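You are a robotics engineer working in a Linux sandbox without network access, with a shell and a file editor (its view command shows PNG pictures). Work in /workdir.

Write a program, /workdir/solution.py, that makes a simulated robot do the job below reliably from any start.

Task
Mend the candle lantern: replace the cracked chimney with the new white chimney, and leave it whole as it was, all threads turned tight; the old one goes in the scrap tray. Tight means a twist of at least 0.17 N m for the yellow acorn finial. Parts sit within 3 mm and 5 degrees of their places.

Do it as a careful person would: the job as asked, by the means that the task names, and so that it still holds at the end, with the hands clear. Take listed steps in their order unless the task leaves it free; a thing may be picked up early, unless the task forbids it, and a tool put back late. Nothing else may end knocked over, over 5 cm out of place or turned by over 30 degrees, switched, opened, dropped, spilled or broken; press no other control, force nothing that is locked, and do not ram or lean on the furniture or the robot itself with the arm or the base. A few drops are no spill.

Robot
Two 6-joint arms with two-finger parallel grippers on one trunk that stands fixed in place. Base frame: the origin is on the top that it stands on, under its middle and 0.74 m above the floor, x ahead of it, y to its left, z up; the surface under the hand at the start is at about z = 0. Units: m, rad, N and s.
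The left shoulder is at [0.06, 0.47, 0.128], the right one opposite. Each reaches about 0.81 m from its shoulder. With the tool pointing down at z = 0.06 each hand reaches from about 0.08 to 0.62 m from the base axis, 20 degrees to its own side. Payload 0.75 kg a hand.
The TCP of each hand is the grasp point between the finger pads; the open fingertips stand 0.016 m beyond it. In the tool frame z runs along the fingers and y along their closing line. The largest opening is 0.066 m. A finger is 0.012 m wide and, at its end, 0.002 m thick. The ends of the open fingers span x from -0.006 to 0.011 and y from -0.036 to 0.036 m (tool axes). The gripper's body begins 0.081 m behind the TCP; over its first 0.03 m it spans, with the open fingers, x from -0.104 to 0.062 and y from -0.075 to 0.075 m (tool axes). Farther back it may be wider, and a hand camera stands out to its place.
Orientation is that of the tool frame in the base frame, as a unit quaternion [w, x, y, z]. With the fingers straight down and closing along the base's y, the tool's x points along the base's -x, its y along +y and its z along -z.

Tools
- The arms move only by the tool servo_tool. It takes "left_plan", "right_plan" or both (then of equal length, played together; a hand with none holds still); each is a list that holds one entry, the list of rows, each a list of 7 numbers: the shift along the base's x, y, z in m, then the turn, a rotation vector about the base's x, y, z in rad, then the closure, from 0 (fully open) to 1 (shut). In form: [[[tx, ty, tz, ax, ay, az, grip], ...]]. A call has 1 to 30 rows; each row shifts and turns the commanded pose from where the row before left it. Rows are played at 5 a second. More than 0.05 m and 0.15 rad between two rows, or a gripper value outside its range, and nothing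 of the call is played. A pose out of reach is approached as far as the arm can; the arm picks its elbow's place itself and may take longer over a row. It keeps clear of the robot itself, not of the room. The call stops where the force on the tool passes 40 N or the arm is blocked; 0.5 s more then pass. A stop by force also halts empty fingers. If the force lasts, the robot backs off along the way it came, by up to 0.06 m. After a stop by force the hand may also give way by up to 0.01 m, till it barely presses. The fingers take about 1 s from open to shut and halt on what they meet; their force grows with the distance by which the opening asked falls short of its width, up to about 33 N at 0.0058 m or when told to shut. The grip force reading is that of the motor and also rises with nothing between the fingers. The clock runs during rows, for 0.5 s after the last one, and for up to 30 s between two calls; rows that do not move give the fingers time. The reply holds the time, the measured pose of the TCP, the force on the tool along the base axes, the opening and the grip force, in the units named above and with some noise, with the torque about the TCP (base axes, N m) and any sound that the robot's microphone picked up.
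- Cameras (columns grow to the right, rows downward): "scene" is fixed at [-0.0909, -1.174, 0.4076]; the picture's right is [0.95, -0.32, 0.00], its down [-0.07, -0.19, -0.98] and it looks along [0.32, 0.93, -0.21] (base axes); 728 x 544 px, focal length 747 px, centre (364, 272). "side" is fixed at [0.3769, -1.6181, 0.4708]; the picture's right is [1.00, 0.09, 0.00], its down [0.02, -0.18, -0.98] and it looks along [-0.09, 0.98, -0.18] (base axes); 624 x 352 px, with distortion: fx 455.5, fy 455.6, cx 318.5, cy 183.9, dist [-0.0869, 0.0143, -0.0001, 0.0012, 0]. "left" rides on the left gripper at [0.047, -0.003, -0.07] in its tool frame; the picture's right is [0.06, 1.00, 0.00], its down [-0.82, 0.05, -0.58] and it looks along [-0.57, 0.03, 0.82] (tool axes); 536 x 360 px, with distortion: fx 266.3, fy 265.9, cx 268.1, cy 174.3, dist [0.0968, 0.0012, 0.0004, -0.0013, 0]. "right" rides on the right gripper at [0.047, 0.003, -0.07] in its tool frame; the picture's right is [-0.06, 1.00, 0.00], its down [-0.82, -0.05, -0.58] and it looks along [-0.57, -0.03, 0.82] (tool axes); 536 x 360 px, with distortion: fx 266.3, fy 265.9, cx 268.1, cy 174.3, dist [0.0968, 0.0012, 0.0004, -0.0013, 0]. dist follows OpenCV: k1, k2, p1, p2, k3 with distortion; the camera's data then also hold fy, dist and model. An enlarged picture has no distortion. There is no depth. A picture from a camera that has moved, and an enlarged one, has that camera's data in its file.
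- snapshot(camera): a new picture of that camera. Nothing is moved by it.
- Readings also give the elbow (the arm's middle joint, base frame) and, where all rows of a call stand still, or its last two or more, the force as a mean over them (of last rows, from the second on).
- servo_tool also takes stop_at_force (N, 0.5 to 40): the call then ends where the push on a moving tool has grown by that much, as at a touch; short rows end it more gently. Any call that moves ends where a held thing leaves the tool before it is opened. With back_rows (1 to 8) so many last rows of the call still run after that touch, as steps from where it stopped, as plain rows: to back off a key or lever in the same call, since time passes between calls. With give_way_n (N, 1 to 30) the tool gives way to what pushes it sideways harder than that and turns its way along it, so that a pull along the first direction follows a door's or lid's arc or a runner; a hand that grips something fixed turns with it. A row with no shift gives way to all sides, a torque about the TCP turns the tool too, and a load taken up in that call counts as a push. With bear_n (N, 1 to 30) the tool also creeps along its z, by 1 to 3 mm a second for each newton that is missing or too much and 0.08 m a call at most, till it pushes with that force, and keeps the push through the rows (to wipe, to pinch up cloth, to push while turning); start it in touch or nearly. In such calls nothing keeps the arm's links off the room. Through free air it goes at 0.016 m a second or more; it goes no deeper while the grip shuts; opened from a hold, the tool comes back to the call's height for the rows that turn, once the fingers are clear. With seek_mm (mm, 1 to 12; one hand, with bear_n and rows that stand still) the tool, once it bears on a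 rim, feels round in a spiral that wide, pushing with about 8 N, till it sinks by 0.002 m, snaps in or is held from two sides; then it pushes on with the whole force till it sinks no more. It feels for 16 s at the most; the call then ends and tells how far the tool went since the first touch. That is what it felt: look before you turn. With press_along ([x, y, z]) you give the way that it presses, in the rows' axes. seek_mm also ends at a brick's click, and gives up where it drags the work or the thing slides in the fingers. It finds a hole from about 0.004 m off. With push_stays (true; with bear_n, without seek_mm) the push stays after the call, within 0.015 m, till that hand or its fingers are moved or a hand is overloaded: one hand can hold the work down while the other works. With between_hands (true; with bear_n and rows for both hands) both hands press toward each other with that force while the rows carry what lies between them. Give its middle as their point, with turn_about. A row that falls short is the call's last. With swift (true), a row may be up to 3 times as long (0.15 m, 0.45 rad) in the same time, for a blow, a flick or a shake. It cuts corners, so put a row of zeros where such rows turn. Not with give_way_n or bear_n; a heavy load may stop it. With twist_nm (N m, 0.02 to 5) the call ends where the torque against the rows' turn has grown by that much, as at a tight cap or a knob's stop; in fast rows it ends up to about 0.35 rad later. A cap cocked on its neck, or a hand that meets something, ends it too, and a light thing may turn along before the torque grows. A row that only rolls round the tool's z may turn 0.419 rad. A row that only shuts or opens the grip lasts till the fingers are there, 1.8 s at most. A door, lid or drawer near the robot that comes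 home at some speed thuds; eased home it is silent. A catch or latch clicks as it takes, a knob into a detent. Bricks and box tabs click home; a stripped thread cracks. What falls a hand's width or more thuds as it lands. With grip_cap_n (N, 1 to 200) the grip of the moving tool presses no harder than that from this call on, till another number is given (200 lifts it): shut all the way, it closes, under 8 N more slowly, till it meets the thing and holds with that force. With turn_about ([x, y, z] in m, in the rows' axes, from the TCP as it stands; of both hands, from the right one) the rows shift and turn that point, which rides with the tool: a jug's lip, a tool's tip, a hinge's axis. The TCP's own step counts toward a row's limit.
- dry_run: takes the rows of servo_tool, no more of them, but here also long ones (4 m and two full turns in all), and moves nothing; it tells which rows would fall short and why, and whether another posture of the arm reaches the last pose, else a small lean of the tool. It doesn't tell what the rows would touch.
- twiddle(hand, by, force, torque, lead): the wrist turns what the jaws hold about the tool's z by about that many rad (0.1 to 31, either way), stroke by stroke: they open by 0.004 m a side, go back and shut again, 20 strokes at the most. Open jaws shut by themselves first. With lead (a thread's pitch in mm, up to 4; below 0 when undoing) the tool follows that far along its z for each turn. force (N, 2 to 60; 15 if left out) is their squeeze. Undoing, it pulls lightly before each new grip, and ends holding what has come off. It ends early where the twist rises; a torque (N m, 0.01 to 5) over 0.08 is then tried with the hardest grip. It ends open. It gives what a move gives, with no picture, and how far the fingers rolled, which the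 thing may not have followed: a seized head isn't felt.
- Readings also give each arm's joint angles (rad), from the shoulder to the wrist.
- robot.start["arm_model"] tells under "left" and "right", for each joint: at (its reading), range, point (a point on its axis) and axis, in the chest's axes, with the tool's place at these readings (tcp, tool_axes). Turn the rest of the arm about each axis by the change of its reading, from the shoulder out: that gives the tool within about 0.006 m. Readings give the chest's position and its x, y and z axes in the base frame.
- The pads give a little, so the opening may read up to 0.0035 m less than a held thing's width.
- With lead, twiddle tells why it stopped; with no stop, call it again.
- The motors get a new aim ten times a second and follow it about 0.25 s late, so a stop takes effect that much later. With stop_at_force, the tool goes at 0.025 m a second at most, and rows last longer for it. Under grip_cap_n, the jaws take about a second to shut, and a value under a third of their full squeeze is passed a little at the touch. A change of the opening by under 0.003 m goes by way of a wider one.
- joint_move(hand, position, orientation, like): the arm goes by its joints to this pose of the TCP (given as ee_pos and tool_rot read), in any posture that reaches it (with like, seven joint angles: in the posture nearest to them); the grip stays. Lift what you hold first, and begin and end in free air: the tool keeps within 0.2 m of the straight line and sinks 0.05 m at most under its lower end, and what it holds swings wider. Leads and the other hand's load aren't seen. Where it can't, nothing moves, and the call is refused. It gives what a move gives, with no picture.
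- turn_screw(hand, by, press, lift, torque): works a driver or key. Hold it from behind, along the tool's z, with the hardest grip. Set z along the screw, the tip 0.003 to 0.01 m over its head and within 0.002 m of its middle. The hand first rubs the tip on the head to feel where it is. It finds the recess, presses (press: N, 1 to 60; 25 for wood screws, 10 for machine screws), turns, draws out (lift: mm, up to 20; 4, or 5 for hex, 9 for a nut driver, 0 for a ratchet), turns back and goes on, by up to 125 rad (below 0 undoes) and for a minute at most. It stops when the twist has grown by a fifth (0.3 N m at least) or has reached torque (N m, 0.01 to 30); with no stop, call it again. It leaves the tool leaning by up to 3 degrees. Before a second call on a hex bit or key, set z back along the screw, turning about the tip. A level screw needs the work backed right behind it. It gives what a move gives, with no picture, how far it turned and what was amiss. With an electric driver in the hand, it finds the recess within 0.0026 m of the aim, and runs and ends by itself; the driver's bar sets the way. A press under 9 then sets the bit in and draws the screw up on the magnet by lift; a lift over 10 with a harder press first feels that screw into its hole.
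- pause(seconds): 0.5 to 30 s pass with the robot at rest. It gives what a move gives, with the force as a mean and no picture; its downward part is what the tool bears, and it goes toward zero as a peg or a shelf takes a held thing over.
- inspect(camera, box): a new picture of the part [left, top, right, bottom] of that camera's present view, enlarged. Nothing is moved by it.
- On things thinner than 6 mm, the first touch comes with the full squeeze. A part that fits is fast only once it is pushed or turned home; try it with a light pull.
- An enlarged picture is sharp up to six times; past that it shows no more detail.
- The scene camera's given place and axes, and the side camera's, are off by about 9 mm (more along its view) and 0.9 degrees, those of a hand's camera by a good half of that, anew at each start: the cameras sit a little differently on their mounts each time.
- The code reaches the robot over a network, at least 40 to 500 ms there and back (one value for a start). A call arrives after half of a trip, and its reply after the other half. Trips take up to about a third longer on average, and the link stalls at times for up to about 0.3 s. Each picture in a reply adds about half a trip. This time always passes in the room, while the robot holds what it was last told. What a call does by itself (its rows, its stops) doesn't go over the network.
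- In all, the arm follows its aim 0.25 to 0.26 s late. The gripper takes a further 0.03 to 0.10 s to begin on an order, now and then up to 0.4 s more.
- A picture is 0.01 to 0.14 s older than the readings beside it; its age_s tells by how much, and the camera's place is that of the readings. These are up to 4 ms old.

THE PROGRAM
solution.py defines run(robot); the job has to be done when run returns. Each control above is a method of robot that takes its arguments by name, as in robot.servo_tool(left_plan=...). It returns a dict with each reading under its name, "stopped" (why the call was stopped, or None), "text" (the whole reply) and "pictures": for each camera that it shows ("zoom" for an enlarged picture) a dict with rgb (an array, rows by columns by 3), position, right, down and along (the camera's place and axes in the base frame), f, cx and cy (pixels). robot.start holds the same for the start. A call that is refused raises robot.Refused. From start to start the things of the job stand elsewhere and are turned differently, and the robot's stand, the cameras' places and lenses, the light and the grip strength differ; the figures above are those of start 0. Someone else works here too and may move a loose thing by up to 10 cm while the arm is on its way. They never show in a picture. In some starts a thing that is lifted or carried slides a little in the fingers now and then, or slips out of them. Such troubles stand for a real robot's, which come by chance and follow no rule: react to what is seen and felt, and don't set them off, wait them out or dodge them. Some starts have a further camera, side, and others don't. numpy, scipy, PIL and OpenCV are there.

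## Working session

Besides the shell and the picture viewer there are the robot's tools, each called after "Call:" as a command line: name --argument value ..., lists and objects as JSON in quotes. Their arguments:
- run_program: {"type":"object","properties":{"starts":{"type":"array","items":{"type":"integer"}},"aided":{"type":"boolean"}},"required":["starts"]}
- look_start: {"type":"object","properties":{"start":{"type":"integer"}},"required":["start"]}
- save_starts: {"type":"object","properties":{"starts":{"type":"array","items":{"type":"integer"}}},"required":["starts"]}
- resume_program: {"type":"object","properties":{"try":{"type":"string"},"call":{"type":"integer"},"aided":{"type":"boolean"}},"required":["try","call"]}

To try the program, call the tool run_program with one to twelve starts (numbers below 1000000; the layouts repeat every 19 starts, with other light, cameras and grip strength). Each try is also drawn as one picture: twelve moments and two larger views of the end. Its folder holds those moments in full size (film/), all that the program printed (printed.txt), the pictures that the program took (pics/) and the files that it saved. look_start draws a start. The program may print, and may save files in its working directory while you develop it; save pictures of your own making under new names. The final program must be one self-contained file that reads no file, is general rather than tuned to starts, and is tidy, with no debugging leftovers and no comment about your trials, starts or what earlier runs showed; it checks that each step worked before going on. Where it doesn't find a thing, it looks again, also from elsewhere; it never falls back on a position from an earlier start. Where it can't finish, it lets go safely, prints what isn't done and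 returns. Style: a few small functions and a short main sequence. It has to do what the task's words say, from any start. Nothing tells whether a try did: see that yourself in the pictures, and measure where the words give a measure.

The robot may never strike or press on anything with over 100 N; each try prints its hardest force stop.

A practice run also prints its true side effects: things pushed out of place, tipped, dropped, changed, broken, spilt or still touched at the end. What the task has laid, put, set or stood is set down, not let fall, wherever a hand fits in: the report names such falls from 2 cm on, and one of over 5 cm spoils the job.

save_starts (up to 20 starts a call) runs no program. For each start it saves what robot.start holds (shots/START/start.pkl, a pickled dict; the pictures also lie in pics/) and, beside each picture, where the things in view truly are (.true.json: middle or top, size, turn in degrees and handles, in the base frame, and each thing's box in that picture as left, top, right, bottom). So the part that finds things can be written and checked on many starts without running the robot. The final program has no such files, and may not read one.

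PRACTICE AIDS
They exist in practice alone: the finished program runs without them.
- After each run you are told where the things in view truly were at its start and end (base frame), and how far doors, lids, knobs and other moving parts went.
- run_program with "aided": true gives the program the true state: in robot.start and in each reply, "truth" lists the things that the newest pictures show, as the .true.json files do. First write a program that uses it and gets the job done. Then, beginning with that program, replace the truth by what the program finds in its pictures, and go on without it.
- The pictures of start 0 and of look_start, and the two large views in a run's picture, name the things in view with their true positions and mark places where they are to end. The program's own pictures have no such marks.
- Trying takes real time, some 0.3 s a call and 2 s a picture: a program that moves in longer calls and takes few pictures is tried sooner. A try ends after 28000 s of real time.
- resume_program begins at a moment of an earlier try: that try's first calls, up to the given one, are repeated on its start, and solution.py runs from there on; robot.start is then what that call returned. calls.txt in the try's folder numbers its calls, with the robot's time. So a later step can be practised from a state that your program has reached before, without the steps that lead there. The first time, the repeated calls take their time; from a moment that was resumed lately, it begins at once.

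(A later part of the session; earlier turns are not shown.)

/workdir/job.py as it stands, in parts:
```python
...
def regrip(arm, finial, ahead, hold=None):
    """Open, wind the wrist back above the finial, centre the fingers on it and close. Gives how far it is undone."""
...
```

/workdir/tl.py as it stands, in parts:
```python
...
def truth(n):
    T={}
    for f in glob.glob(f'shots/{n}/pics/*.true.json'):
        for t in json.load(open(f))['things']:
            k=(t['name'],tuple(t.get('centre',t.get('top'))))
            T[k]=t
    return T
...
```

View /workdir/runs/050_start103/film.png

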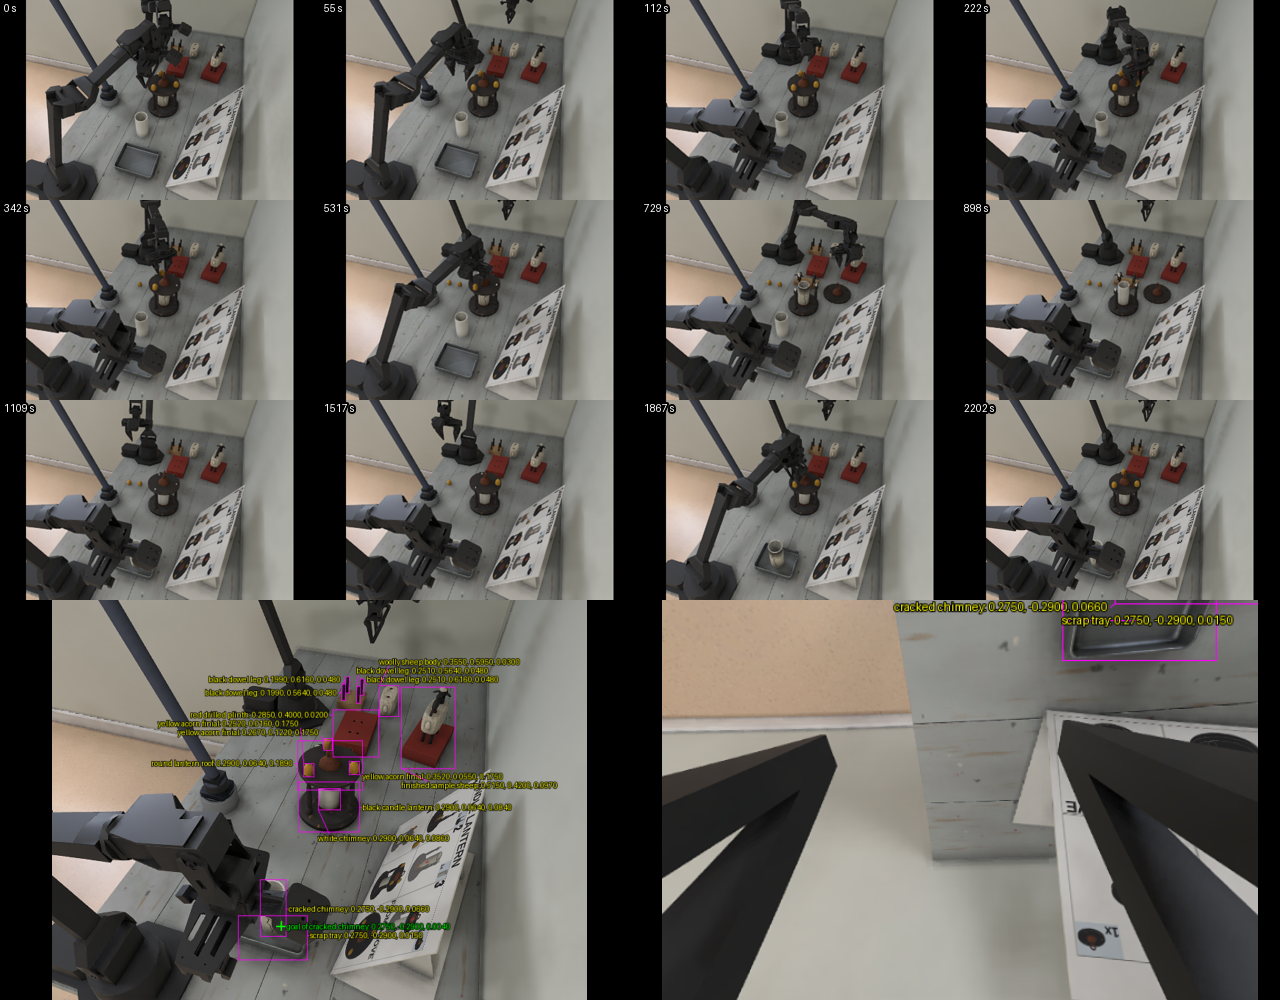

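```bash
cd /workdir && cat > t60.py <<'E'
import sys,glob,ast,re,numpy as np
# true finial angle (relative to the lantern) before the first turn, at each tighten regrip and at the end
for r in sorted(sum((glob.glob('runs/%s*'%p) for p in sys.argv[1:]),[])):
    T={int(l.split()[0]):ast.literal_eval(l[l.index('['):]) for l in open(r+'/truth.txt')}; ns=np.array(sorted(T))
    log=open(r+'/log.txt').read(); out=[]
    def rel(n,k=None,near=None):
        t=T[n]; L=[x for x in t if x[0]=='black candle lantern']; F=[x for x in t if 'finial' in x[0] and x[1][2]>0.1]
        if not L: return None
        L=L[0]; P=[(round((np.degrees(np.arctan2(f[1][1]-L[1][1],f[1][0]-L[1][0]))-L[3]-90)/120)%3,f) for f in F]
        if k is None: k,f=max(P,key=lambda p:p[1][1][2])
        else:
            f=[f for j,f in P if j==k]
            if not f: return None
            f=f[0]
        return k,f[3]-L[3],f[1][2]
    for m in re.finditer(r'< first_turn True\n *> regrip[^\n]* n=(\d+)(.*?)CHECKPOINT',log,re.S):
        n=ns[np.searchsorted(ns,int(m[1])+1)]; k,y0,z=rel(n)
        regs=[int(x) for x in re.findall(r'> regrip[^\n]* n=(\d+)',m[2][m[2].index('> tighten'):])]
        ys=[rel(ns[np.searchsorted(ns,x+1)],k)[1] for x in regs]
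        end=[rel(x,k) for x in ns if x>regs[-1]+20 and rel(x,k)][-1]
        out.append('%s end %d z%.3f'%([int((y-y0+180)%360-180) for y in ys],(end[1]-y0+180)%360-180,end[2]))
    print(r[5:],' | '.join(out))
E
python3 t60.py 044 045; cat t47.py | head -30; cat exp_tight.py
```

```text
044_start76 
044_start77 
044_start78 
044_start79 
044_start80 
044_start81 
044_start82 
044_start83 
044_start84 
044_start85 
045_start76 
045_start77 
045_start79 
045_start81 
045_start85 
045_start86 
045_start87 
045_start88 
045_start89 
045_start90 
import sys,glob,re,numpy as np
for r in sorted(glob.glob('runs/%s_*'%sys.argv[1])):
    print(r); S=[]; head=''
    def flush():
        global S,head
        if S:
            s=np.array(S); print('%-8s F%4.1f turn%3d sink%4.1f :'%(head,s[:,1].mean(),s[-1,3]-s[0,3],-s[-1,4]),*['%d/%d'%(a[0]*100,-a[2]) for a in s]); head=''
        S=[]
    for l in open(r+'/log.txt'):
        if l.startswith('CURVE head'): flush(); a=l.split(); head=a[2][0]+' '+a[3]
        elif l.startswith('CURVE'): S.append([float(x) for x in l.split()[1:]])
        elif re.match(r'\s*> regrip',l): flush()
    flush()
def rel(arm,finial):
    G['robot'].snapshot(camera=arm.name)
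    T=[t for t in G['robot'].truth if 'centre' in t]; f=min((t for t in T if 'finial' in t['name']),key=lambda t:norm(np.array(t['centre'][:2])-finial.place[:2]))
    r=[t for t in T if 'lantern' in t['name']][0]
    return (f['yaw']-r['yaw']+180)%360-180,r['yaw']
_effort=Arm.effort
def effort(self):
    r=_effort(self); say('CURVE %.3f %.1f'%(r,_support(self)),*rel(self,self.load),'%.1f'%(self.held()[2,3]*1e3-self.load.place[2]*1e3)); return r
Arm.effort=effort
def run(robot):
    robot=G['robot']=Rec(robot); b=Bench(robot)
    try:
        persist(b,survey); persist(b,draw_near)
        for finial in b.finials:
            arm=go_to_finial(b,finial); anchor=finial.place; y0=rel(arm,finial)[1]
            regrip(arm,finial,-STROKE/2); bear_down(arm,0.006,anchor); arm.roll(-STROKE,PITCH); release(arm)
            say('CURVE head',arm.name,'%.2f'%arm.distance(anchor),y0,rel(arm,finial))
            persist(b,screw_on,finial); r=rel(arm,finial); print(arm.name[0],'%.2f'%arm.distance(anchor),r[0],r[1]-y0,end=' | ')
    except Exception: say(traceback.format_exc()); print(traceback.format_exc()[-300:])
```

```bash
cd /workdir && sed -i "s/< first_turn True\\\\n \*> regrip/< first_turn True\\\\n[^\\\\n]*\\\\n *> regrip/" t60.py && grep -n "first_turn" t60.py && python3 t60.py 044 045
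```

```text
16:    for m in re.finditer(r'< first_turn True\n[^\n]*\n *> regrip[^\n]* n=(\d+)(.*?)CHECKPOINT',log,re.S):
044_start76 [-36, -48] end -52 z0.175
044_start77 [-36, -44] end -47 z0.175 | [-36, -47] end -51 z0.175 | [-36] end -47 z0.175
044_start78 [-46, -59] end -63 z0.175 | [-37, -48] end -51 z0.175 | [-36, -50] end -54 z0.175
044_start79 [-34, -45] end -46 z0.175 | [-35, -47] end -50 z0.175 | [-35] end -46 z0.175
044_start80 [-38, -45] end -45 z0.175 | [-36, -46] end -50 z0.175 | [-37] end -47 z0.175
044_start81 [-36, -45] end -49 z0.175 | [-30, -47] end -49 z0.175 | [-36, -44] end -49 z0.175
044_start82 [-38, -45] end -49 z0.175 | [-38, -48] end -49 z0.175 | [-37, -45] end -49 z0.175
044_start83 [-38, -43] end -49 z0.175 | [-36, -46] end -49 z0.175 | [-33, -48] end -52 z0.175
044_start84 [-34, -45] end -48 z0.175 | [-36, -47] end -48 z0.175 | [-35, -47] end -51 z0.175
044_start85 [-38, -48] end -51 z0.175 | [-35, -42] end -44 z0.175 | [-36, -47] end -51 z0.175
045_start76 [-30, -43] end -49 z0.175 | [-30, -48] end -51 z0.175 | [-30, -44] end -49 z0.175
045_start77 [-31, -43] end -47 z0.175 | [-31, -44] end -51 z0.175 | [-30, -46] end -48 z0.175
045_start79 [-32, -46] end -51 z0.175 | [-30, -48] end -52 z0.175 | [-32] end -45 z0.175
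045_start81 [-29, -45] end -48 z0.175 | [-29, -47] end -50 z0.175 | [-35, -51] end -53 z0.175
045_start85 [-31] end -48 z0.175 | [-32, -47] end -51 z0.175 | [-34, -45] end -47 z0.175
045_start86 
045_start87 [-31, -49] end -53 z0.175 | [-28, -41] end -45 z0.175 | [-33] end -47 z0.175
045_start88 [-29, -45] end -50 z0.175 | [-33, -49] end -52 z0.175 | [-31, -46] end -50 z0.175
045_start89 [-27, -47] end -49 z0.175 | [-31] end -46 z0.175 | [-36, -48] end -50 z0.175
045_start90 [-31] end -45 z0.175 | [-28, -47] end -50 z0.175 | [-33, -48] end -51 z0.175
```

Call:
run_program --starts '[105,106,107,108,109,110,111,112,113,124]' --aided false

```text
start 105: the program ran to its end; ended at 2102 s after 1211 calls; force stops 0; side effects: none; picture: runs/051_start105/film.png
truly, at the start (base frame, m): black candle lantern middle [0.321, 0.034, 0.084], turned -64.0 degrees; white chimney middle [0.142, -0.161, 0.062], turned 156.0 degrees; round lantern roof middle [0.321, 0.034, 0.189], turned -64.0 degrees; yellow acorn finial middle [0.377, 0.061, 0.175], turned -64.0 degrees; yellow acorn finial middle [0.27, 0.069, 0.175], turned -64.0 degrees; yellow acorn finial middle [0.317, -0.028, 0.175], turned -64.0 degrees; cracked chimney middle [0.321, 0.034, 0.086], turned -64.0 degrees; scrap tray top [0.275, -0.29, 0.004], turned -90.0 degrees; wooden crow middle [0.3, 0.224, 0.041], turned -90.0 degrees; black sheep head middle [0.21, 0.242, 0.041], turned -90.0 degrees; scrap tray middle [0.275, -0.29, 0.015], turned -90.0 degrees; leaflet middle [0.557, -0.114, 0.133], turned -89.0 degrees; red drilled plinth middle [0.285, 0.4, 0.02], turned -90.0 degrees
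truly, at the end (base frame, m): black candle lantern middle [0.319, 0.03, 0.084], turned -71.0 degrees; white chimney middle [0.319, 0.03, 0.086], turned 137.0 degrees; round lantern roof middle [0.319, 0.029, 0.189], turned -71.0 degrees; yellow acorn finial middle [0.378, 0.051, 0.175], turned 73.0 degrees; yellow acorn finial middle [0.272, 0.071, 0.175], turned 67.0 degrees; yellow acorn finial middle [0.307, -0.03, 0.175], turned 74.0 degrees; cracked chimney middle [0.274, -0.291, 0.066], turned -109.0 degrees; scrap tray top [0.275, -0.29, 0.004], turned -90.0 degrees; black dowel leg middle [0.199, 0.564, 0.048], turned -90.0 degrees; red drilled plinth middle [0.285, 0.4, 0.02], turned -90.0 degrees; woolly sheep body middle [0.355, 0.595, 0.03], turned -90.0 degrees; black dowel leg middle [0.199, 0.616, 0.048], turned -90.0 degrees; finished sample sheep middle [0.515, 0.42, 0.097], turned -102.0 degrees; scrap tray middle [0.275, -0.29, 0.015], turned -90.0 degrees; wooden crow middle [0.3, 0.224, 0.041], turned -90.0 degrees; black sheep head middle [0.21, 0.242, 0.041], turned -90.0 degrees
The lantern is mended.

start 106: the program ran to its end; ended at 1949 s after 1236 calls; force stops 0; side effects: none; picture: runs/051_start106/film.png
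truly, at the start (base frame, m): black candle lantern middle [0.192, 0.008, 0.084], turned -99.0 degrees; white chimney middle [0.402, -0.21, 0.062], turned -94.0 degrees; round lantern roof middle [0.192, 0.008, 0.189], turned -99.0 degrees; yellow acorn finial middle [0.253, -0.002, 0.175], turned -99.0 degrees; yellow acorn finial middle [0.169, 0.065, 0.175], turned -99.0 degrees; yellow acorn finial middle [0.153, -0.041, 0.175], turned -99.0 degrees; cracked chimney middle [0.192, 0.008, 0.086], turned -99.0 degrees; scrap tray top [0.265, -0.217, 0.004], turned 172.0 degrees; black sheep head middle [0.26, 0.192, 0.041], turned -90.0 degrees; wooden crow middle [0.35, 0.174, 0.041], turned -90.0 degrees; scrap tray middle [0.265, -0.217, 0.015], turned 172.0 degrees; leaflet middle [0.614, -0.21, 0.133], turned -86.0 degrees; red drilled plinth middle [0.335, 0.35, 0.02], turned -90.0 degrees
truly, at the end (base frame, m): black candle lantern middle [0.214, -0.001, 0.084], turned -102.0 degrees; white chimney middle [0.213, 0.0, 0.086], turned -64.0 degrees; round lantern roof middle [0.214, -0.001, 0.189], turned -102.0 degrees; yellow acorn finial middle [0.274, -0.013, 0.175], turned 166.0 degrees; yellow acorn finial middle [0.194, 0.058, 0.175], turned 25.0 degrees; yellow acorn finial middle [0.172, -0.047, 0.175], turned 23.0 degrees; cracked chimney middle [0.264, -0.217, 0.066], turned -99.0 degrees; scrap tray top [0.265, -0.217, 0.004], turned 172.0 degrees; black dowel leg middle [0.301, 0.514, 0.048], turned -90.0 degrees; black dowel leg middle [0.249, 0.514, 0.048], turned -90.0 degrees; black dowel leg middle [0.301, 0.566, 0.048], turned -90.0 degrees; black dowel leg middle [0.249, 0.566, 0.048], turned -90.0 degrees; woolly sheep body middle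 [0.405, 0.545, 0.03], turned -90.0 degrees; red drilled plinth middle [0.335, 0.35, 0.02], turned -90.0 degrees; finished sample sheep middle [0.565, 0.37, 0.097], turned -102.0 degrees; black sheep head middle [0.26, 0.192, 0.041], turned -90.0 degrees
The lantern is mended.

start 107: the program ran to its end; ended at 2353 s after 1427 calls; force stops 0; side effects: none; picture: runs/051_start107/film.png
truly, at the start (base frame, m): black candle lantern middle [0.179, -0.088, 0.084], turned -143.0 degrees; white chimney middle [0.428, -0.126, 0.062], turned -58.0 degrees; round lantern roof middle [0.179, -0.088, 0.189], turned -143.0 degrees; yellow acorn finial middle [0.216, -0.138, 0.175], turned -143.0 degrees; yellow acorn finial middle [0.203, -0.031, 0.175], turned -143.0 degrees; yellow acorn finial middle [0.117, -0.096, 0.175], turned -143.0 degrees; cracked chimney middle [0.179, -0.088, 0.086], turned -143.0 degrees; scrap tray top [0.325, -0.34, 0.004], turned -90.0 degrees; black dowel leg middle [0.301, 0.514, 0.048], turned -90.0 degrees; black dowel leg middle [0.249, 0.514, 0.048], turned -90.0 degrees; black dowel leg middle [0.301, 0.566, 0.048], turned -90.0 degrees; black dowel leg middle [0.249, 0.566, 0.048], turned -90.0 degrees; woolly sheep body middle [0.405, 0.545, 0.03], turned -90.0 degrees; red drilled plinth middle [0.335, 0.35, 0.02], turned -90.0 degrees; scrap tray middle [0.325, -0.34, 0.015], turned -90.0 degrees; finished sample sheep middle [0.565, 0.37, 0.097], turned -102.0 degrees
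truly, at the end (base frame, m): black candle lantern middle [0.178, -0.09, 0.084], turned -145.0 degrees; white chimney middle [0.178, -0.09, 0.086], turned -35.0 degrees; round lantern roof middle [0.178, -0.09, 0.189], turned -145.0 degrees; yellow acorn finial middle [0.213, -0.141, 0.175], turned -20.0 degrees; yellow acorn finial middle [0.204, -0.034, 0.175], turned -15.0 degrees; yellow acorn finial middle [0.116, -0.096, 0.175], turned 3.0 degrees; cracked chimney middle [0.326, -0.339, 0.066], turned 175.0 degrees; scrap tray top [0.325, -0.34, 0.004], turned -90.0 degrees; black dowel leg middle [0.301, 0.514, 0.048], turned -90.0 degrees; black dowel leg middle [0.249, 0.514, 0.048], turned -90.0 degrees; black dowel leg middle [0.301, 0.566, 0.048], turned -90.0 degrees; black dowel leg middle [0.249, 0.566, 0.048], turned -90.0 degrees; woolly sheep body middle [0.405, 0.545, 0.03], turned -90.0 degrees; red drilled plinth middle [0.335, 0.35, 0.02], turned -90.0 degrees; scrap tray middle [0.325, -0.34, 0.015], turned -90.0 degrees; finished sample sheep middle [0.565, 0.37, 0.097], turned -102.0 degrees
screw_on: the finial did not go on its stud
The lantern is mended.

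start 108: the program ran to its end; ended at 2230 s after 1406 calls; force stops 0; side effects: none; picture: runs/051_start108/film.png
truly, at the start (base frame, m): black candle lantern middle [0.222, 0.013, 0.084], turned -68.0 degrees; white chimney middle [0.398, -0.121, 0.062], turned 90.0 degrees; round lantern roof middle [0.222, 0.013, 0.189], turned -68.0 degrees; yellow acorn finial middle [0.279, 0.037, 0.175], turned -68.0 degrees; yellow acorn finial middle [0.173, 0.051, 0.175], turned -68.0 degrees; yellow acorn finial middle [0.214, -0.048, 0.175], turned -68.0 degrees; cracked chimney middle [0.222, 0.013, 0.086], turned -68.0 degrees; scrap tray top [0.275, -0.29, 0.004], turned -90.0 degrees; wooden crow middle [0.3, 0.224, 0.041], turned -90.0 degrees; black sheep head middle [0.21, 0.242, 0.041], turned -90.0 degrees; scrap tray middle [0.275, -0.29, 0.015], turned -90.0 degrees; leaflet middle [0.571, -0.063, 0.133], turned -91.0 degrees; red drilled plinth middle [0.285, 0.4, 0.02], turned -90.0 degrees
truly, at the end (base frame, m): black candle lantern middle [0.221, 0.013, 0.084], turned -67.0 degrees; white chimney middle [0.221, 0.013, 0.086], turned 114.0 degrees; round lantern roof middle [0.221, 0.013, 0.189], turned -67.0 degrees; yellow acorn finial middle [0.278, 0.037, 0.175], turned 67.0 degrees; yellow acorn finial middle [0.172, 0.051, 0.175], turned 62.0 degrees; yellow acorn finial middle [0.213, -0.048, 0.175], turned 90.0 degrees; cracked chimney middle [0.274, -0.289, 0.066], turned -110.0 degrees; scrap tray top [0.275, -0.29, 0.004], turned -90.0 degrees; red drilled plinth middle [0.285, 0.4, 0.02], turned -90.0 degrees; black dowel leg middle [0.251, 0.616, 0.048], turned -90.0 degrees; woolly sheep body middle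 [0.355, 0.595, 0.03], turned -90.0 degrees; finished sample sheep middle [0.515, 0.42, 0.097], turned -102.0 degrees; scrap tray middle [0.275, -0.29, 0.015], turned -90.0 degrees; wooden crow middle [0.3, 0.224, 0.041], turned -90.0 degrees; black sheep head middle [0.21, 0.242, 0.041], turned -90.0 degrees
The lantern is mended.

start 109: the program ran to its end; ended at 2098 s after 1363 calls; force stops 0; side effects: none; picture: runs/051_start109/film.png
truly, at the start (base frame, m): black candle lantern middle [0.259, -0.071, 0.084], turned -107.0 degrees; white chimney middle [0.436, -0.043, 0.062], turned 113.0 degrees; round lantern roof middle [0.259, -0.071, 0.189], turned -107.0 degrees; yellow acorn finial middle [0.319, -0.089, 0.175], turned -107.0 degrees; yellow acorn finial middle [0.245, -0.011, 0.175], turned -107.0 degrees; yellow acorn finial middle [0.214, -0.114, 0.175], turned -107.0 degrees; cracked chimney middle [0.259, -0.071, 0.086], turned -107.0 degrees; scrap tray top [0.294, -0.337, 0.004], turned 105.0 degrees; black dowel leg middle [0.301, 0.464, 0.048], turned -90.0 degrees; woolly sheep body middle [0.405, 0.495, 0.03], turned -90.0 degrees; black dowel leg middle [0.301, 0.516, 0.048], turned -90.0 degrees; black dowel leg middle [0.249, 0.464, 0.048], turned -90.0 degrees; black dowel leg middle [0.249, 0.516, 0.048], turned -90.0 degrees; scrap tray middle [0.294, -0.337, 0.015], turned 105.0 degrees; red drilled plinth middle [0.335, 0.3, 0.02], turned -90.0 degrees; finished sample sheep middle [0.565, 0.32, 0.097], turned -102.0 degrees
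truly, at the end (base frame, m): black candle lantern middle [0.246, -0.076, 0.084], turned -114.0 degrees; white chimney middle [0.245, -0.076, 0.086], turned 117.0 degrees; round lantern roof middle [0.245, -0.076, 0.189], turned -113.0 degrees; yellow acorn finial middle [0.303, -0.101, 0.175], turned 101.0 degrees; yellow acorn finial middle [0.239, -0.014, 0.175], turned 13.0 degrees; yellow acorn finial middle [0.196, -0.113, 0.175], turned 38.0 degrees; cracked chimney middle [0.292, -0.338, 0.066], turned -121.0 degrees; scrap tray top [0.294, -0.337, 0.004], turned 105.0 degrees; black dowel leg middle [0.301, 0.464, 0.048], turned -90.0 degrees; black dowel leg middle [0.301, 0.516, 0.048], turned -90.0 degrees; black dowel leg middle [0.249, 0.464, 0.048], turned -90.0 degrees; black dowel leg middle [0.249, 0.516, 0.048], turned -90.0 degrees; woolly sheep body middle [0.405, 0.495, 0.03], turned -90.0 degrees; scrap tray middle [0.294, -0.337, 0.015], turned 105.0 degrees; red drilled plinth middle [0.335, 0.3, 0.02], turned -90.0 degrees; finished sample sheep middle [0.565, 0.32, 0.097], turned -102.0 degrees
The lantern is mended.

start 110: the program ran to its end; ended at 2515 s after 1414 calls; force stops 0; side effects: none; picture: runs/051_start110/film.png
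truly, at the start (base frame, m): black candle lantern middle [0.155, 0.0, 0.084], turned -88.0 degrees; white chimney middle [0.143, -0.165, 0.062], turned -74.0 degrees; round lantern roof middle [0.155, 0.0, 0.189], turned -88.0 degrees; yellow acorn finial middle [0.217, 0.002, 0.175], turned -88.0 degrees; yellow acorn finial middle [0.123, 0.053, 0.175], turned -88.0 degrees; yellow acorn finial middle [0.126, -0.055, 0.175], turned -88.0 degrees; cracked chimney middle [0.155, 0.0, 0.086], turned -88.0 degrees; scrap tray top [0.275, -0.29, 0.004], turned -90.0 degrees; finished sample sheep middle [0.515, 0.42, 0.097], turned -102.0 degrees; woolly sheep body middle [0.355, 0.595, 0.03], turned -90.0 degrees; black dowel leg middle [0.251, 0.564, 0.048], turned -90.0 degrees; red drilled plinth middle [0.285, 0.4, 0.02], turned -90.0 degrees; scrap tray middle [0.275, -0.29, 0.015], turned -90.0 degrees; black dowel leg middle [0.251, 0.616, 0.048], turned -90.0 degrees; black dowel leg middle [0.199, 0.564, 0.048], turned -90.0 degrees; leaflet middle [0.512, -0.054, 0.133], turned -103.0 degrees
truly, at the end (base frame, m): black candle lantern middle [0.158, 0.015, 0.084], turned -103.0 degrees; white chimney middle [0.158, 0.015, 0.086], turned -87.0 degrees; round lantern roof middle [0.157, 0.015, 0.189], turned -103.0 degrees; yellow acorn finial middle [0.218, 0.001, 0.175], turned 40.0 degrees; yellow acorn finial middle [0.14, 0.074, 0.175], turned 43.0 degrees; yellow acorn finial middle [0.116, -0.03, 0.175], turned 52.0 degrees; cracked chimney middle [0.274, -0.29, 0.066], turned -110.0 degrees; scrap tray top [0.275, -0.29, 0.004], turned -90.0 degrees; black dowel leg middle [0.251, 0.564, 0.048], turned -90.0 degrees; black dowel leg middle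 [0.199, 0.564, 0.048], turned -90.0 degrees; red drilled plinth middle [0.285, 0.4, 0.02], turned -90.0 degrees; black dowel leg middle [0.251, 0.616, 0.048], turned -90.0 degrees; woolly sheep body middle [0.355, 0.595, 0.03], turned -90.0 degrees; black dowel leg middle [0.199, 0.616, 0.048], turned -90.0 degrees; finished sample sheep middle [0.515, 0.42, 0.097], turned -102.0 degrees; scrap tray middle [0.275, -0.29, 0.015], turned -90.0 degrees
screw_on: the finial did not go on its stud
The lantern is mended.

start 111: the program ran to its end; ended at 2437 s after 1407 calls; force stops 0; side effects: none; picture: runs/051_start111/film.png
truly, at the start (base frame, m): black candle lantern middle [0.389, -0.061, 0.084], turned -92.0 degrees; white chimney middle [0.246, -0.089, 0.062], turned 14.0 degrees; round lantern roof middle [0.389, -0.061, 0.189], turned -92.0 degrees; yellow acorn finial middle [0.451, -0.063, 0.175], turned -92.0 degrees; yellow acorn finial middle [0.359, -0.006, 0.175], turned -92.0 degrees; yellow acorn finial middle [0.356, -0.114, 0.175], turned -92.0 degrees; cracked chimney middle [0.389, -0.061, 0.086], turned -92.0 degrees; scrap tray top [0.325, -0.34, 0.004], turned -90.0 degrees; black dowel leg middle [0.301, 0.514, 0.048], turned -90.0 degrees; woolly sheep body middle [0.405, 0.545, 0.03], turned -90.0 degrees; red drilled plinth middle [0.335, 0.35, 0.02], turned -90.0 degrees; finished sample sheep middle [0.565, 0.37, 0.097], turned -102.0 degrees; scrap tray middle [0.325, -0.34, 0.015], turned -90.0 degrees; leaflet middle [0.604, -0.223, 0.133], turned -92.0 degrees; wooden crow middle [0.35, 0.174, 0.041], turned -90.0 degrees; black sheep head middle [0.26, 0.192, 0.041], turned -90.0 degrees
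truly, at the end (base frame, m): black candle lantern middle [0.385, -0.062, 0.084], turned -91.0 degrees; white chimney middle [0.386, -0.062, 0.086], turned -5.0 degrees; round lantern roof middle [0.385, -0.063, 0.189], turned -92.0 degrees; yellow acorn finial middle [0.447, -0.063, 0.175], turned 45.0 degrees; yellow acorn finial middle [0.355, -0.008, 0.175], turned 50.0 degrees; yellow acorn finial middle [0.353, -0.115, 0.175], turned 79.0 degrees; cracked chimney middle [0.324, -0.341, 0.066], turned -125.0 degrees; scrap tray top [0.325, -0.34, 0.004], turned -90.0 degrees; black dowel leg middle [0.301, 0.514, 0.048], turned -90.0 degrees; woolly sheep body middle [0.405, 0.545, 0.03], turned -90.0 degrees; red drilled plinth middle [0.335, 0.35, 0.02], turned -90.0 degrees; scrap tray middle [0.325, -0.34, 0.015], turned -90.0 degrees; finished sample sheep middle [0.565, 0.37, 0.097], turned -102.0 degrees; black sheep head middle [0.26, 0.192, 0.041], turned -90.0 degrees; wooden crow middle [0.35, 0.174, 0.041], turned -90.0 degrees
The lantern is mended.

start 112: the program ran to its end; ended at 2538 s after 1355 calls; force stops 0; side effects: none; picture: runs/051_start112/film.png
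truly, at the start (base frame, m): black candle lantern middle [0.264, -0.023, 0.084], turned -112.0 degrees; white chimney middle [0.215, -0.211, 0.062], turned -66.0 degrees; round lantern roof middle [0.264, -0.023, 0.189], turned -112.0 degrees; yellow acorn finial middle [0.322, -0.046, 0.175], turned -112.0 degrees; yellow acorn finial middle [0.255, 0.038, 0.175], turned -112.0 degrees; yellow acorn finial middle [0.215, -0.062, 0.175], turned -112.0 degrees; cracked chimney middle [0.264, -0.023, 0.086], turned -112.0 degrees; scrap tray top [0.325, -0.34, 0.004], turned -90.0 degrees; black sheep head middle [0.26, 0.192, 0.041], turned -90.0 degrees; wooden crow middle [0.35, 0.174, 0.041], turned -90.0 degrees; scrap tray middle [0.325, -0.34, 0.015], turned -90.0 degrees; leaflet middle [0.59, -0.251, 0.133], turned -93.0 degrees; red drilled plinth middle [0.335, 0.35, 0.02], turned -90.0 degrees
truly, at the end (base frame, m): black candle lantern middle [0.262, -0.024, 0.084], turned -118.0 degrees; white chimney middle [0.263, -0.024, 0.086], turned -69.0 degrees; round lantern roof middle [0.263, -0.023, 0.189], turned -118.0 degrees; yellow acorn finial middle [0.317, -0.053, 0.175], turned 31.0 degrees; yellow acorn finial middle [0.26, 0.038, 0.175], turned 29.0 degrees; yellow acorn finial middle [0.21, -0.057, 0.175], turned 18.0 degrees; cracked chimney middle [0.326, -0.339, 0.066], turned -125.0 degrees; scrap tray top [0.325, -0.34, 0.004], turned -90.0 degrees; black dowel leg middle [0.301, 0.514, 0.048], turned -90.0 degrees; black dowel leg middle [0.249, 0.514, 0.048], turned -90.0 degrees; black dowel leg middle [0.301, 0.566, 0.048], turned -90.0 degrees; black dowel leg middle [0.249, 0.566, 0.048], turned -90.0 degrees; woolly sheep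 body middle [0.405, 0.545, 0.03], turned -90.0 degrees; red drilled plinth middle [0.335, 0.35, 0.02], turned -90.0 degrees; scrap tray middle [0.325, -0.34, 0.015], turned -90.0 degrees; finished sample sheep middle [0.565, 0.37, 0.097], turned -102.0 degrees
The lantern is mended.

start 113: the program ran to its end; ended at 1964 s after 1294 calls; force stops 0; side effects: none; picture: runs/051_start113/film.png
truly, at the start (base frame, m): black candle lantern middle [0.164, -0.048, 0.084], turned -80.0 degrees; white chimney middle [0.369, -0.093, 0.062], turned 73.0 degrees; round lantern roof middle [0.164, -0.048, 0.189], turned -80.0 degrees; yellow acorn finial middle [0.225, -0.037, 0.175], turned -80.0 degrees; yellow acorn finial middle [0.124, 0.0, 0.175], turned -80.0 degrees; yellow acorn finial middle [0.143, -0.106, 0.175], turned -80.0 degrees; cracked chimney middle [0.164, -0.048, 0.086], turned -80.0 degrees; scrap tray top [0.325, -0.29, 0.004], turned -90.0 degrees; black dowel leg middle [0.301, 0.564, 0.048], turned -90.0 degrees; red drilled plinth middle [0.335, 0.4, 0.02], turned -90.0 degrees; woolly sheep body middle [0.405, 0.595, 0.03], turned -90.0 degrees; finished sample sheep middle [0.565, 0.42, 0.097], turned -102.0 degrees; black dowel leg middle [0.301, 0.616, 0.048], turned -90.0 degrees; black dowel leg middle [0.249, 0.564, 0.048], turned -90.0 degrees; scrap tray middle [0.325, -0.29, 0.015], turned -90.0 degrees; black dowel leg middle [0.249, 0.616, 0.048], turned -90.0 degrees
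truly, at the end (base frame, m): black candle lantern middle [0.156, -0.047, 0.084], turned -93.0 degrees; white chimney middle [0.156, -0.047, 0.086], turned 85.0 degrees; round lantern roof middle [0.155, -0.047, 0.189], turned -92.0 degrees; yellow acorn finial middle [0.218, -0.05, 0.175], turned 38.0 degrees; yellow acorn finial middle [0.127, 0.008, 0.175], turned 57.0 degrees; yellow acorn finial middle [0.122, -0.1, 0.175], turned 62.0 degrees; cracked chimney middle [0.324, -0.288, 0.066], turned -115.0 degrees; scrap tray top [0.325, -0.29, 0.004], turned -90.0 degrees; black dowel leg middle [0.301, 0.564, 0.048], turned -90.0 degrees; black dowel leg middle [0.249, 0.564, 0.048], turned -90.0 degrees; black dowel leg middle [0.301, 0.616, 0.048], turned -90.0 degrees; red drilled plinth middle [0.335, 0.4, 0.02], turned -90.0 degrees; black dowel leg middle [0.249, 0.616, 0.048], turned -90.0 degrees; woolly sheep body middle [0.405, 0.595, 0.03], turned -90.0 degrees; scrap tray middle [0.325, -0.29, 0.015], turned -90.0 degrees; black sheep head middle [0.26, 0.242, 0.041], turned -90.0 degrees
The lantern is mended.

start 124: the program ran to its end; ended at 2002 s after 1276 calls; force stops 0; side effects: none; picture: runs/051_start124/film.png
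truly, at the start (base frame, m): black candle lantern middle [0.321, 0.034, 0.084], turned -64.0 degrees; white chimney middle [0.142, -0.16, 0.062], turned 156.0 degrees; round lantern roof middle [0.321, 0.034, 0.189], turned -64.0 degrees; yellow acorn finial middle [0.377, 0.061, 0.175], turned -64.0 degrees; yellow acorn finial middle [0.27, 0.069, 0.175], turned -64.0 degrees; yellow acorn finial middle [0.317, -0.028, 0.175], turned -64.0 degrees; cracked chimney middle [0.321, 0.034, 0.086], turned -64.0 degrees; scrap tray top [0.275, -0.29, 0.004], turned -90.0 degrees; wooden crow middle [0.3, 0.224, 0.041], turned -90.0 degrees; black sheep head middle [0.21, 0.242, 0.041], turned -90.0 degrees; scrap tray middle [0.275, -0.29, 0.015], turned -90.0 degrees; leaflet middle [0.557, -0.114, 0.133], turned -89.0 degrees; red drilled plinth middle [0.285, 0.4, 0.02], turned -90.0 degrees
truly, at the end (base frame, m): black candle lantern middle [0.328, 0.031, 0.084], turned -78.0 degrees; white chimney middle [0.328, 0.031, 0.086], turned 130.0 degrees; round lantern roof middle [0.328, 0.03, 0.189], turned -78.0 degrees; yellow acorn finial middle [0.388, 0.044, 0.175], turned 66.0 degrees; yellow acorn finial middle [0.286, 0.076, 0.175], turned 70.0 degrees; yellow acorn finial middle [0.309, -0.028, 0.175], turned 70.0 degrees; cracked chimney middle [0.275, -0.29, 0.066], turned -109.0 degrees; scrap tray top [0.275, -0.29, 0.004], turned -90.0 degrees; black dowel leg middle [0.251, 0.564, 0.048], turned -90.0 degrees; black dowel leg middle [0.199, 0.564, 0.048], turned -90.0 degrees; red drilled plinth middle [0.285, 0.4, 0.02], turned -90.0 degrees; black dowel leg middle [0.251, 0.616, 0.048], turned -90.0 degrees; woolly sheep body middle [0.355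, 0.595, 0.03], turned -90.0 degrees; finished sample sheep middle [0.515, 0.42, 0.097], turned -102.0 degrees; scrap tray middle [0.275, -0.29, 0.015], turned -90.0 degrees; wooden crow middle [0.3, 0.224, 0.041], turned -90.0 degrees
The lantern is mended.
```

```bash
cd /workdir && cmp solution.py final_A.py && echo identical && python3 -m py_compile solution.py && wc -l solution.py && grep -nE "open\(|pickle|truth|np\.load|imread|imwrite" solution.py; ls runs | tail -22
```

```text
identical
1395 solution.py
048_start86
049_start86
050_start100
050_start101
050_start102
050_start103
050_start104
050_start95
050_start96
050_start97
050_start98
050_start99
051_start105
051_start106
051_start107
051_start108
051_start109
051_start110
051_start111
051_start112
051_start113
051_start124
```

View /workdir/runs/051_start106/film.png

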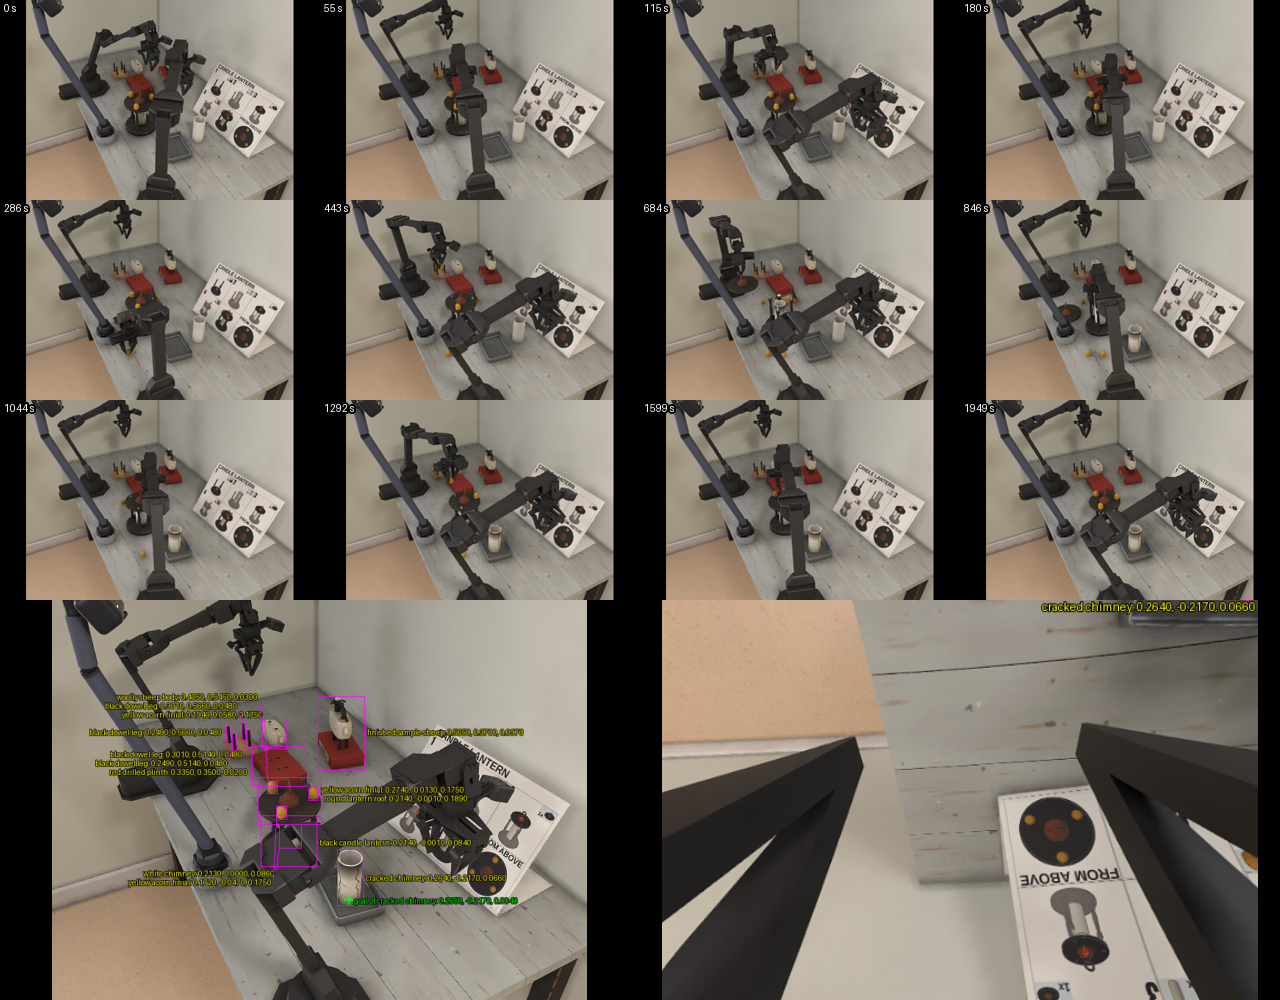

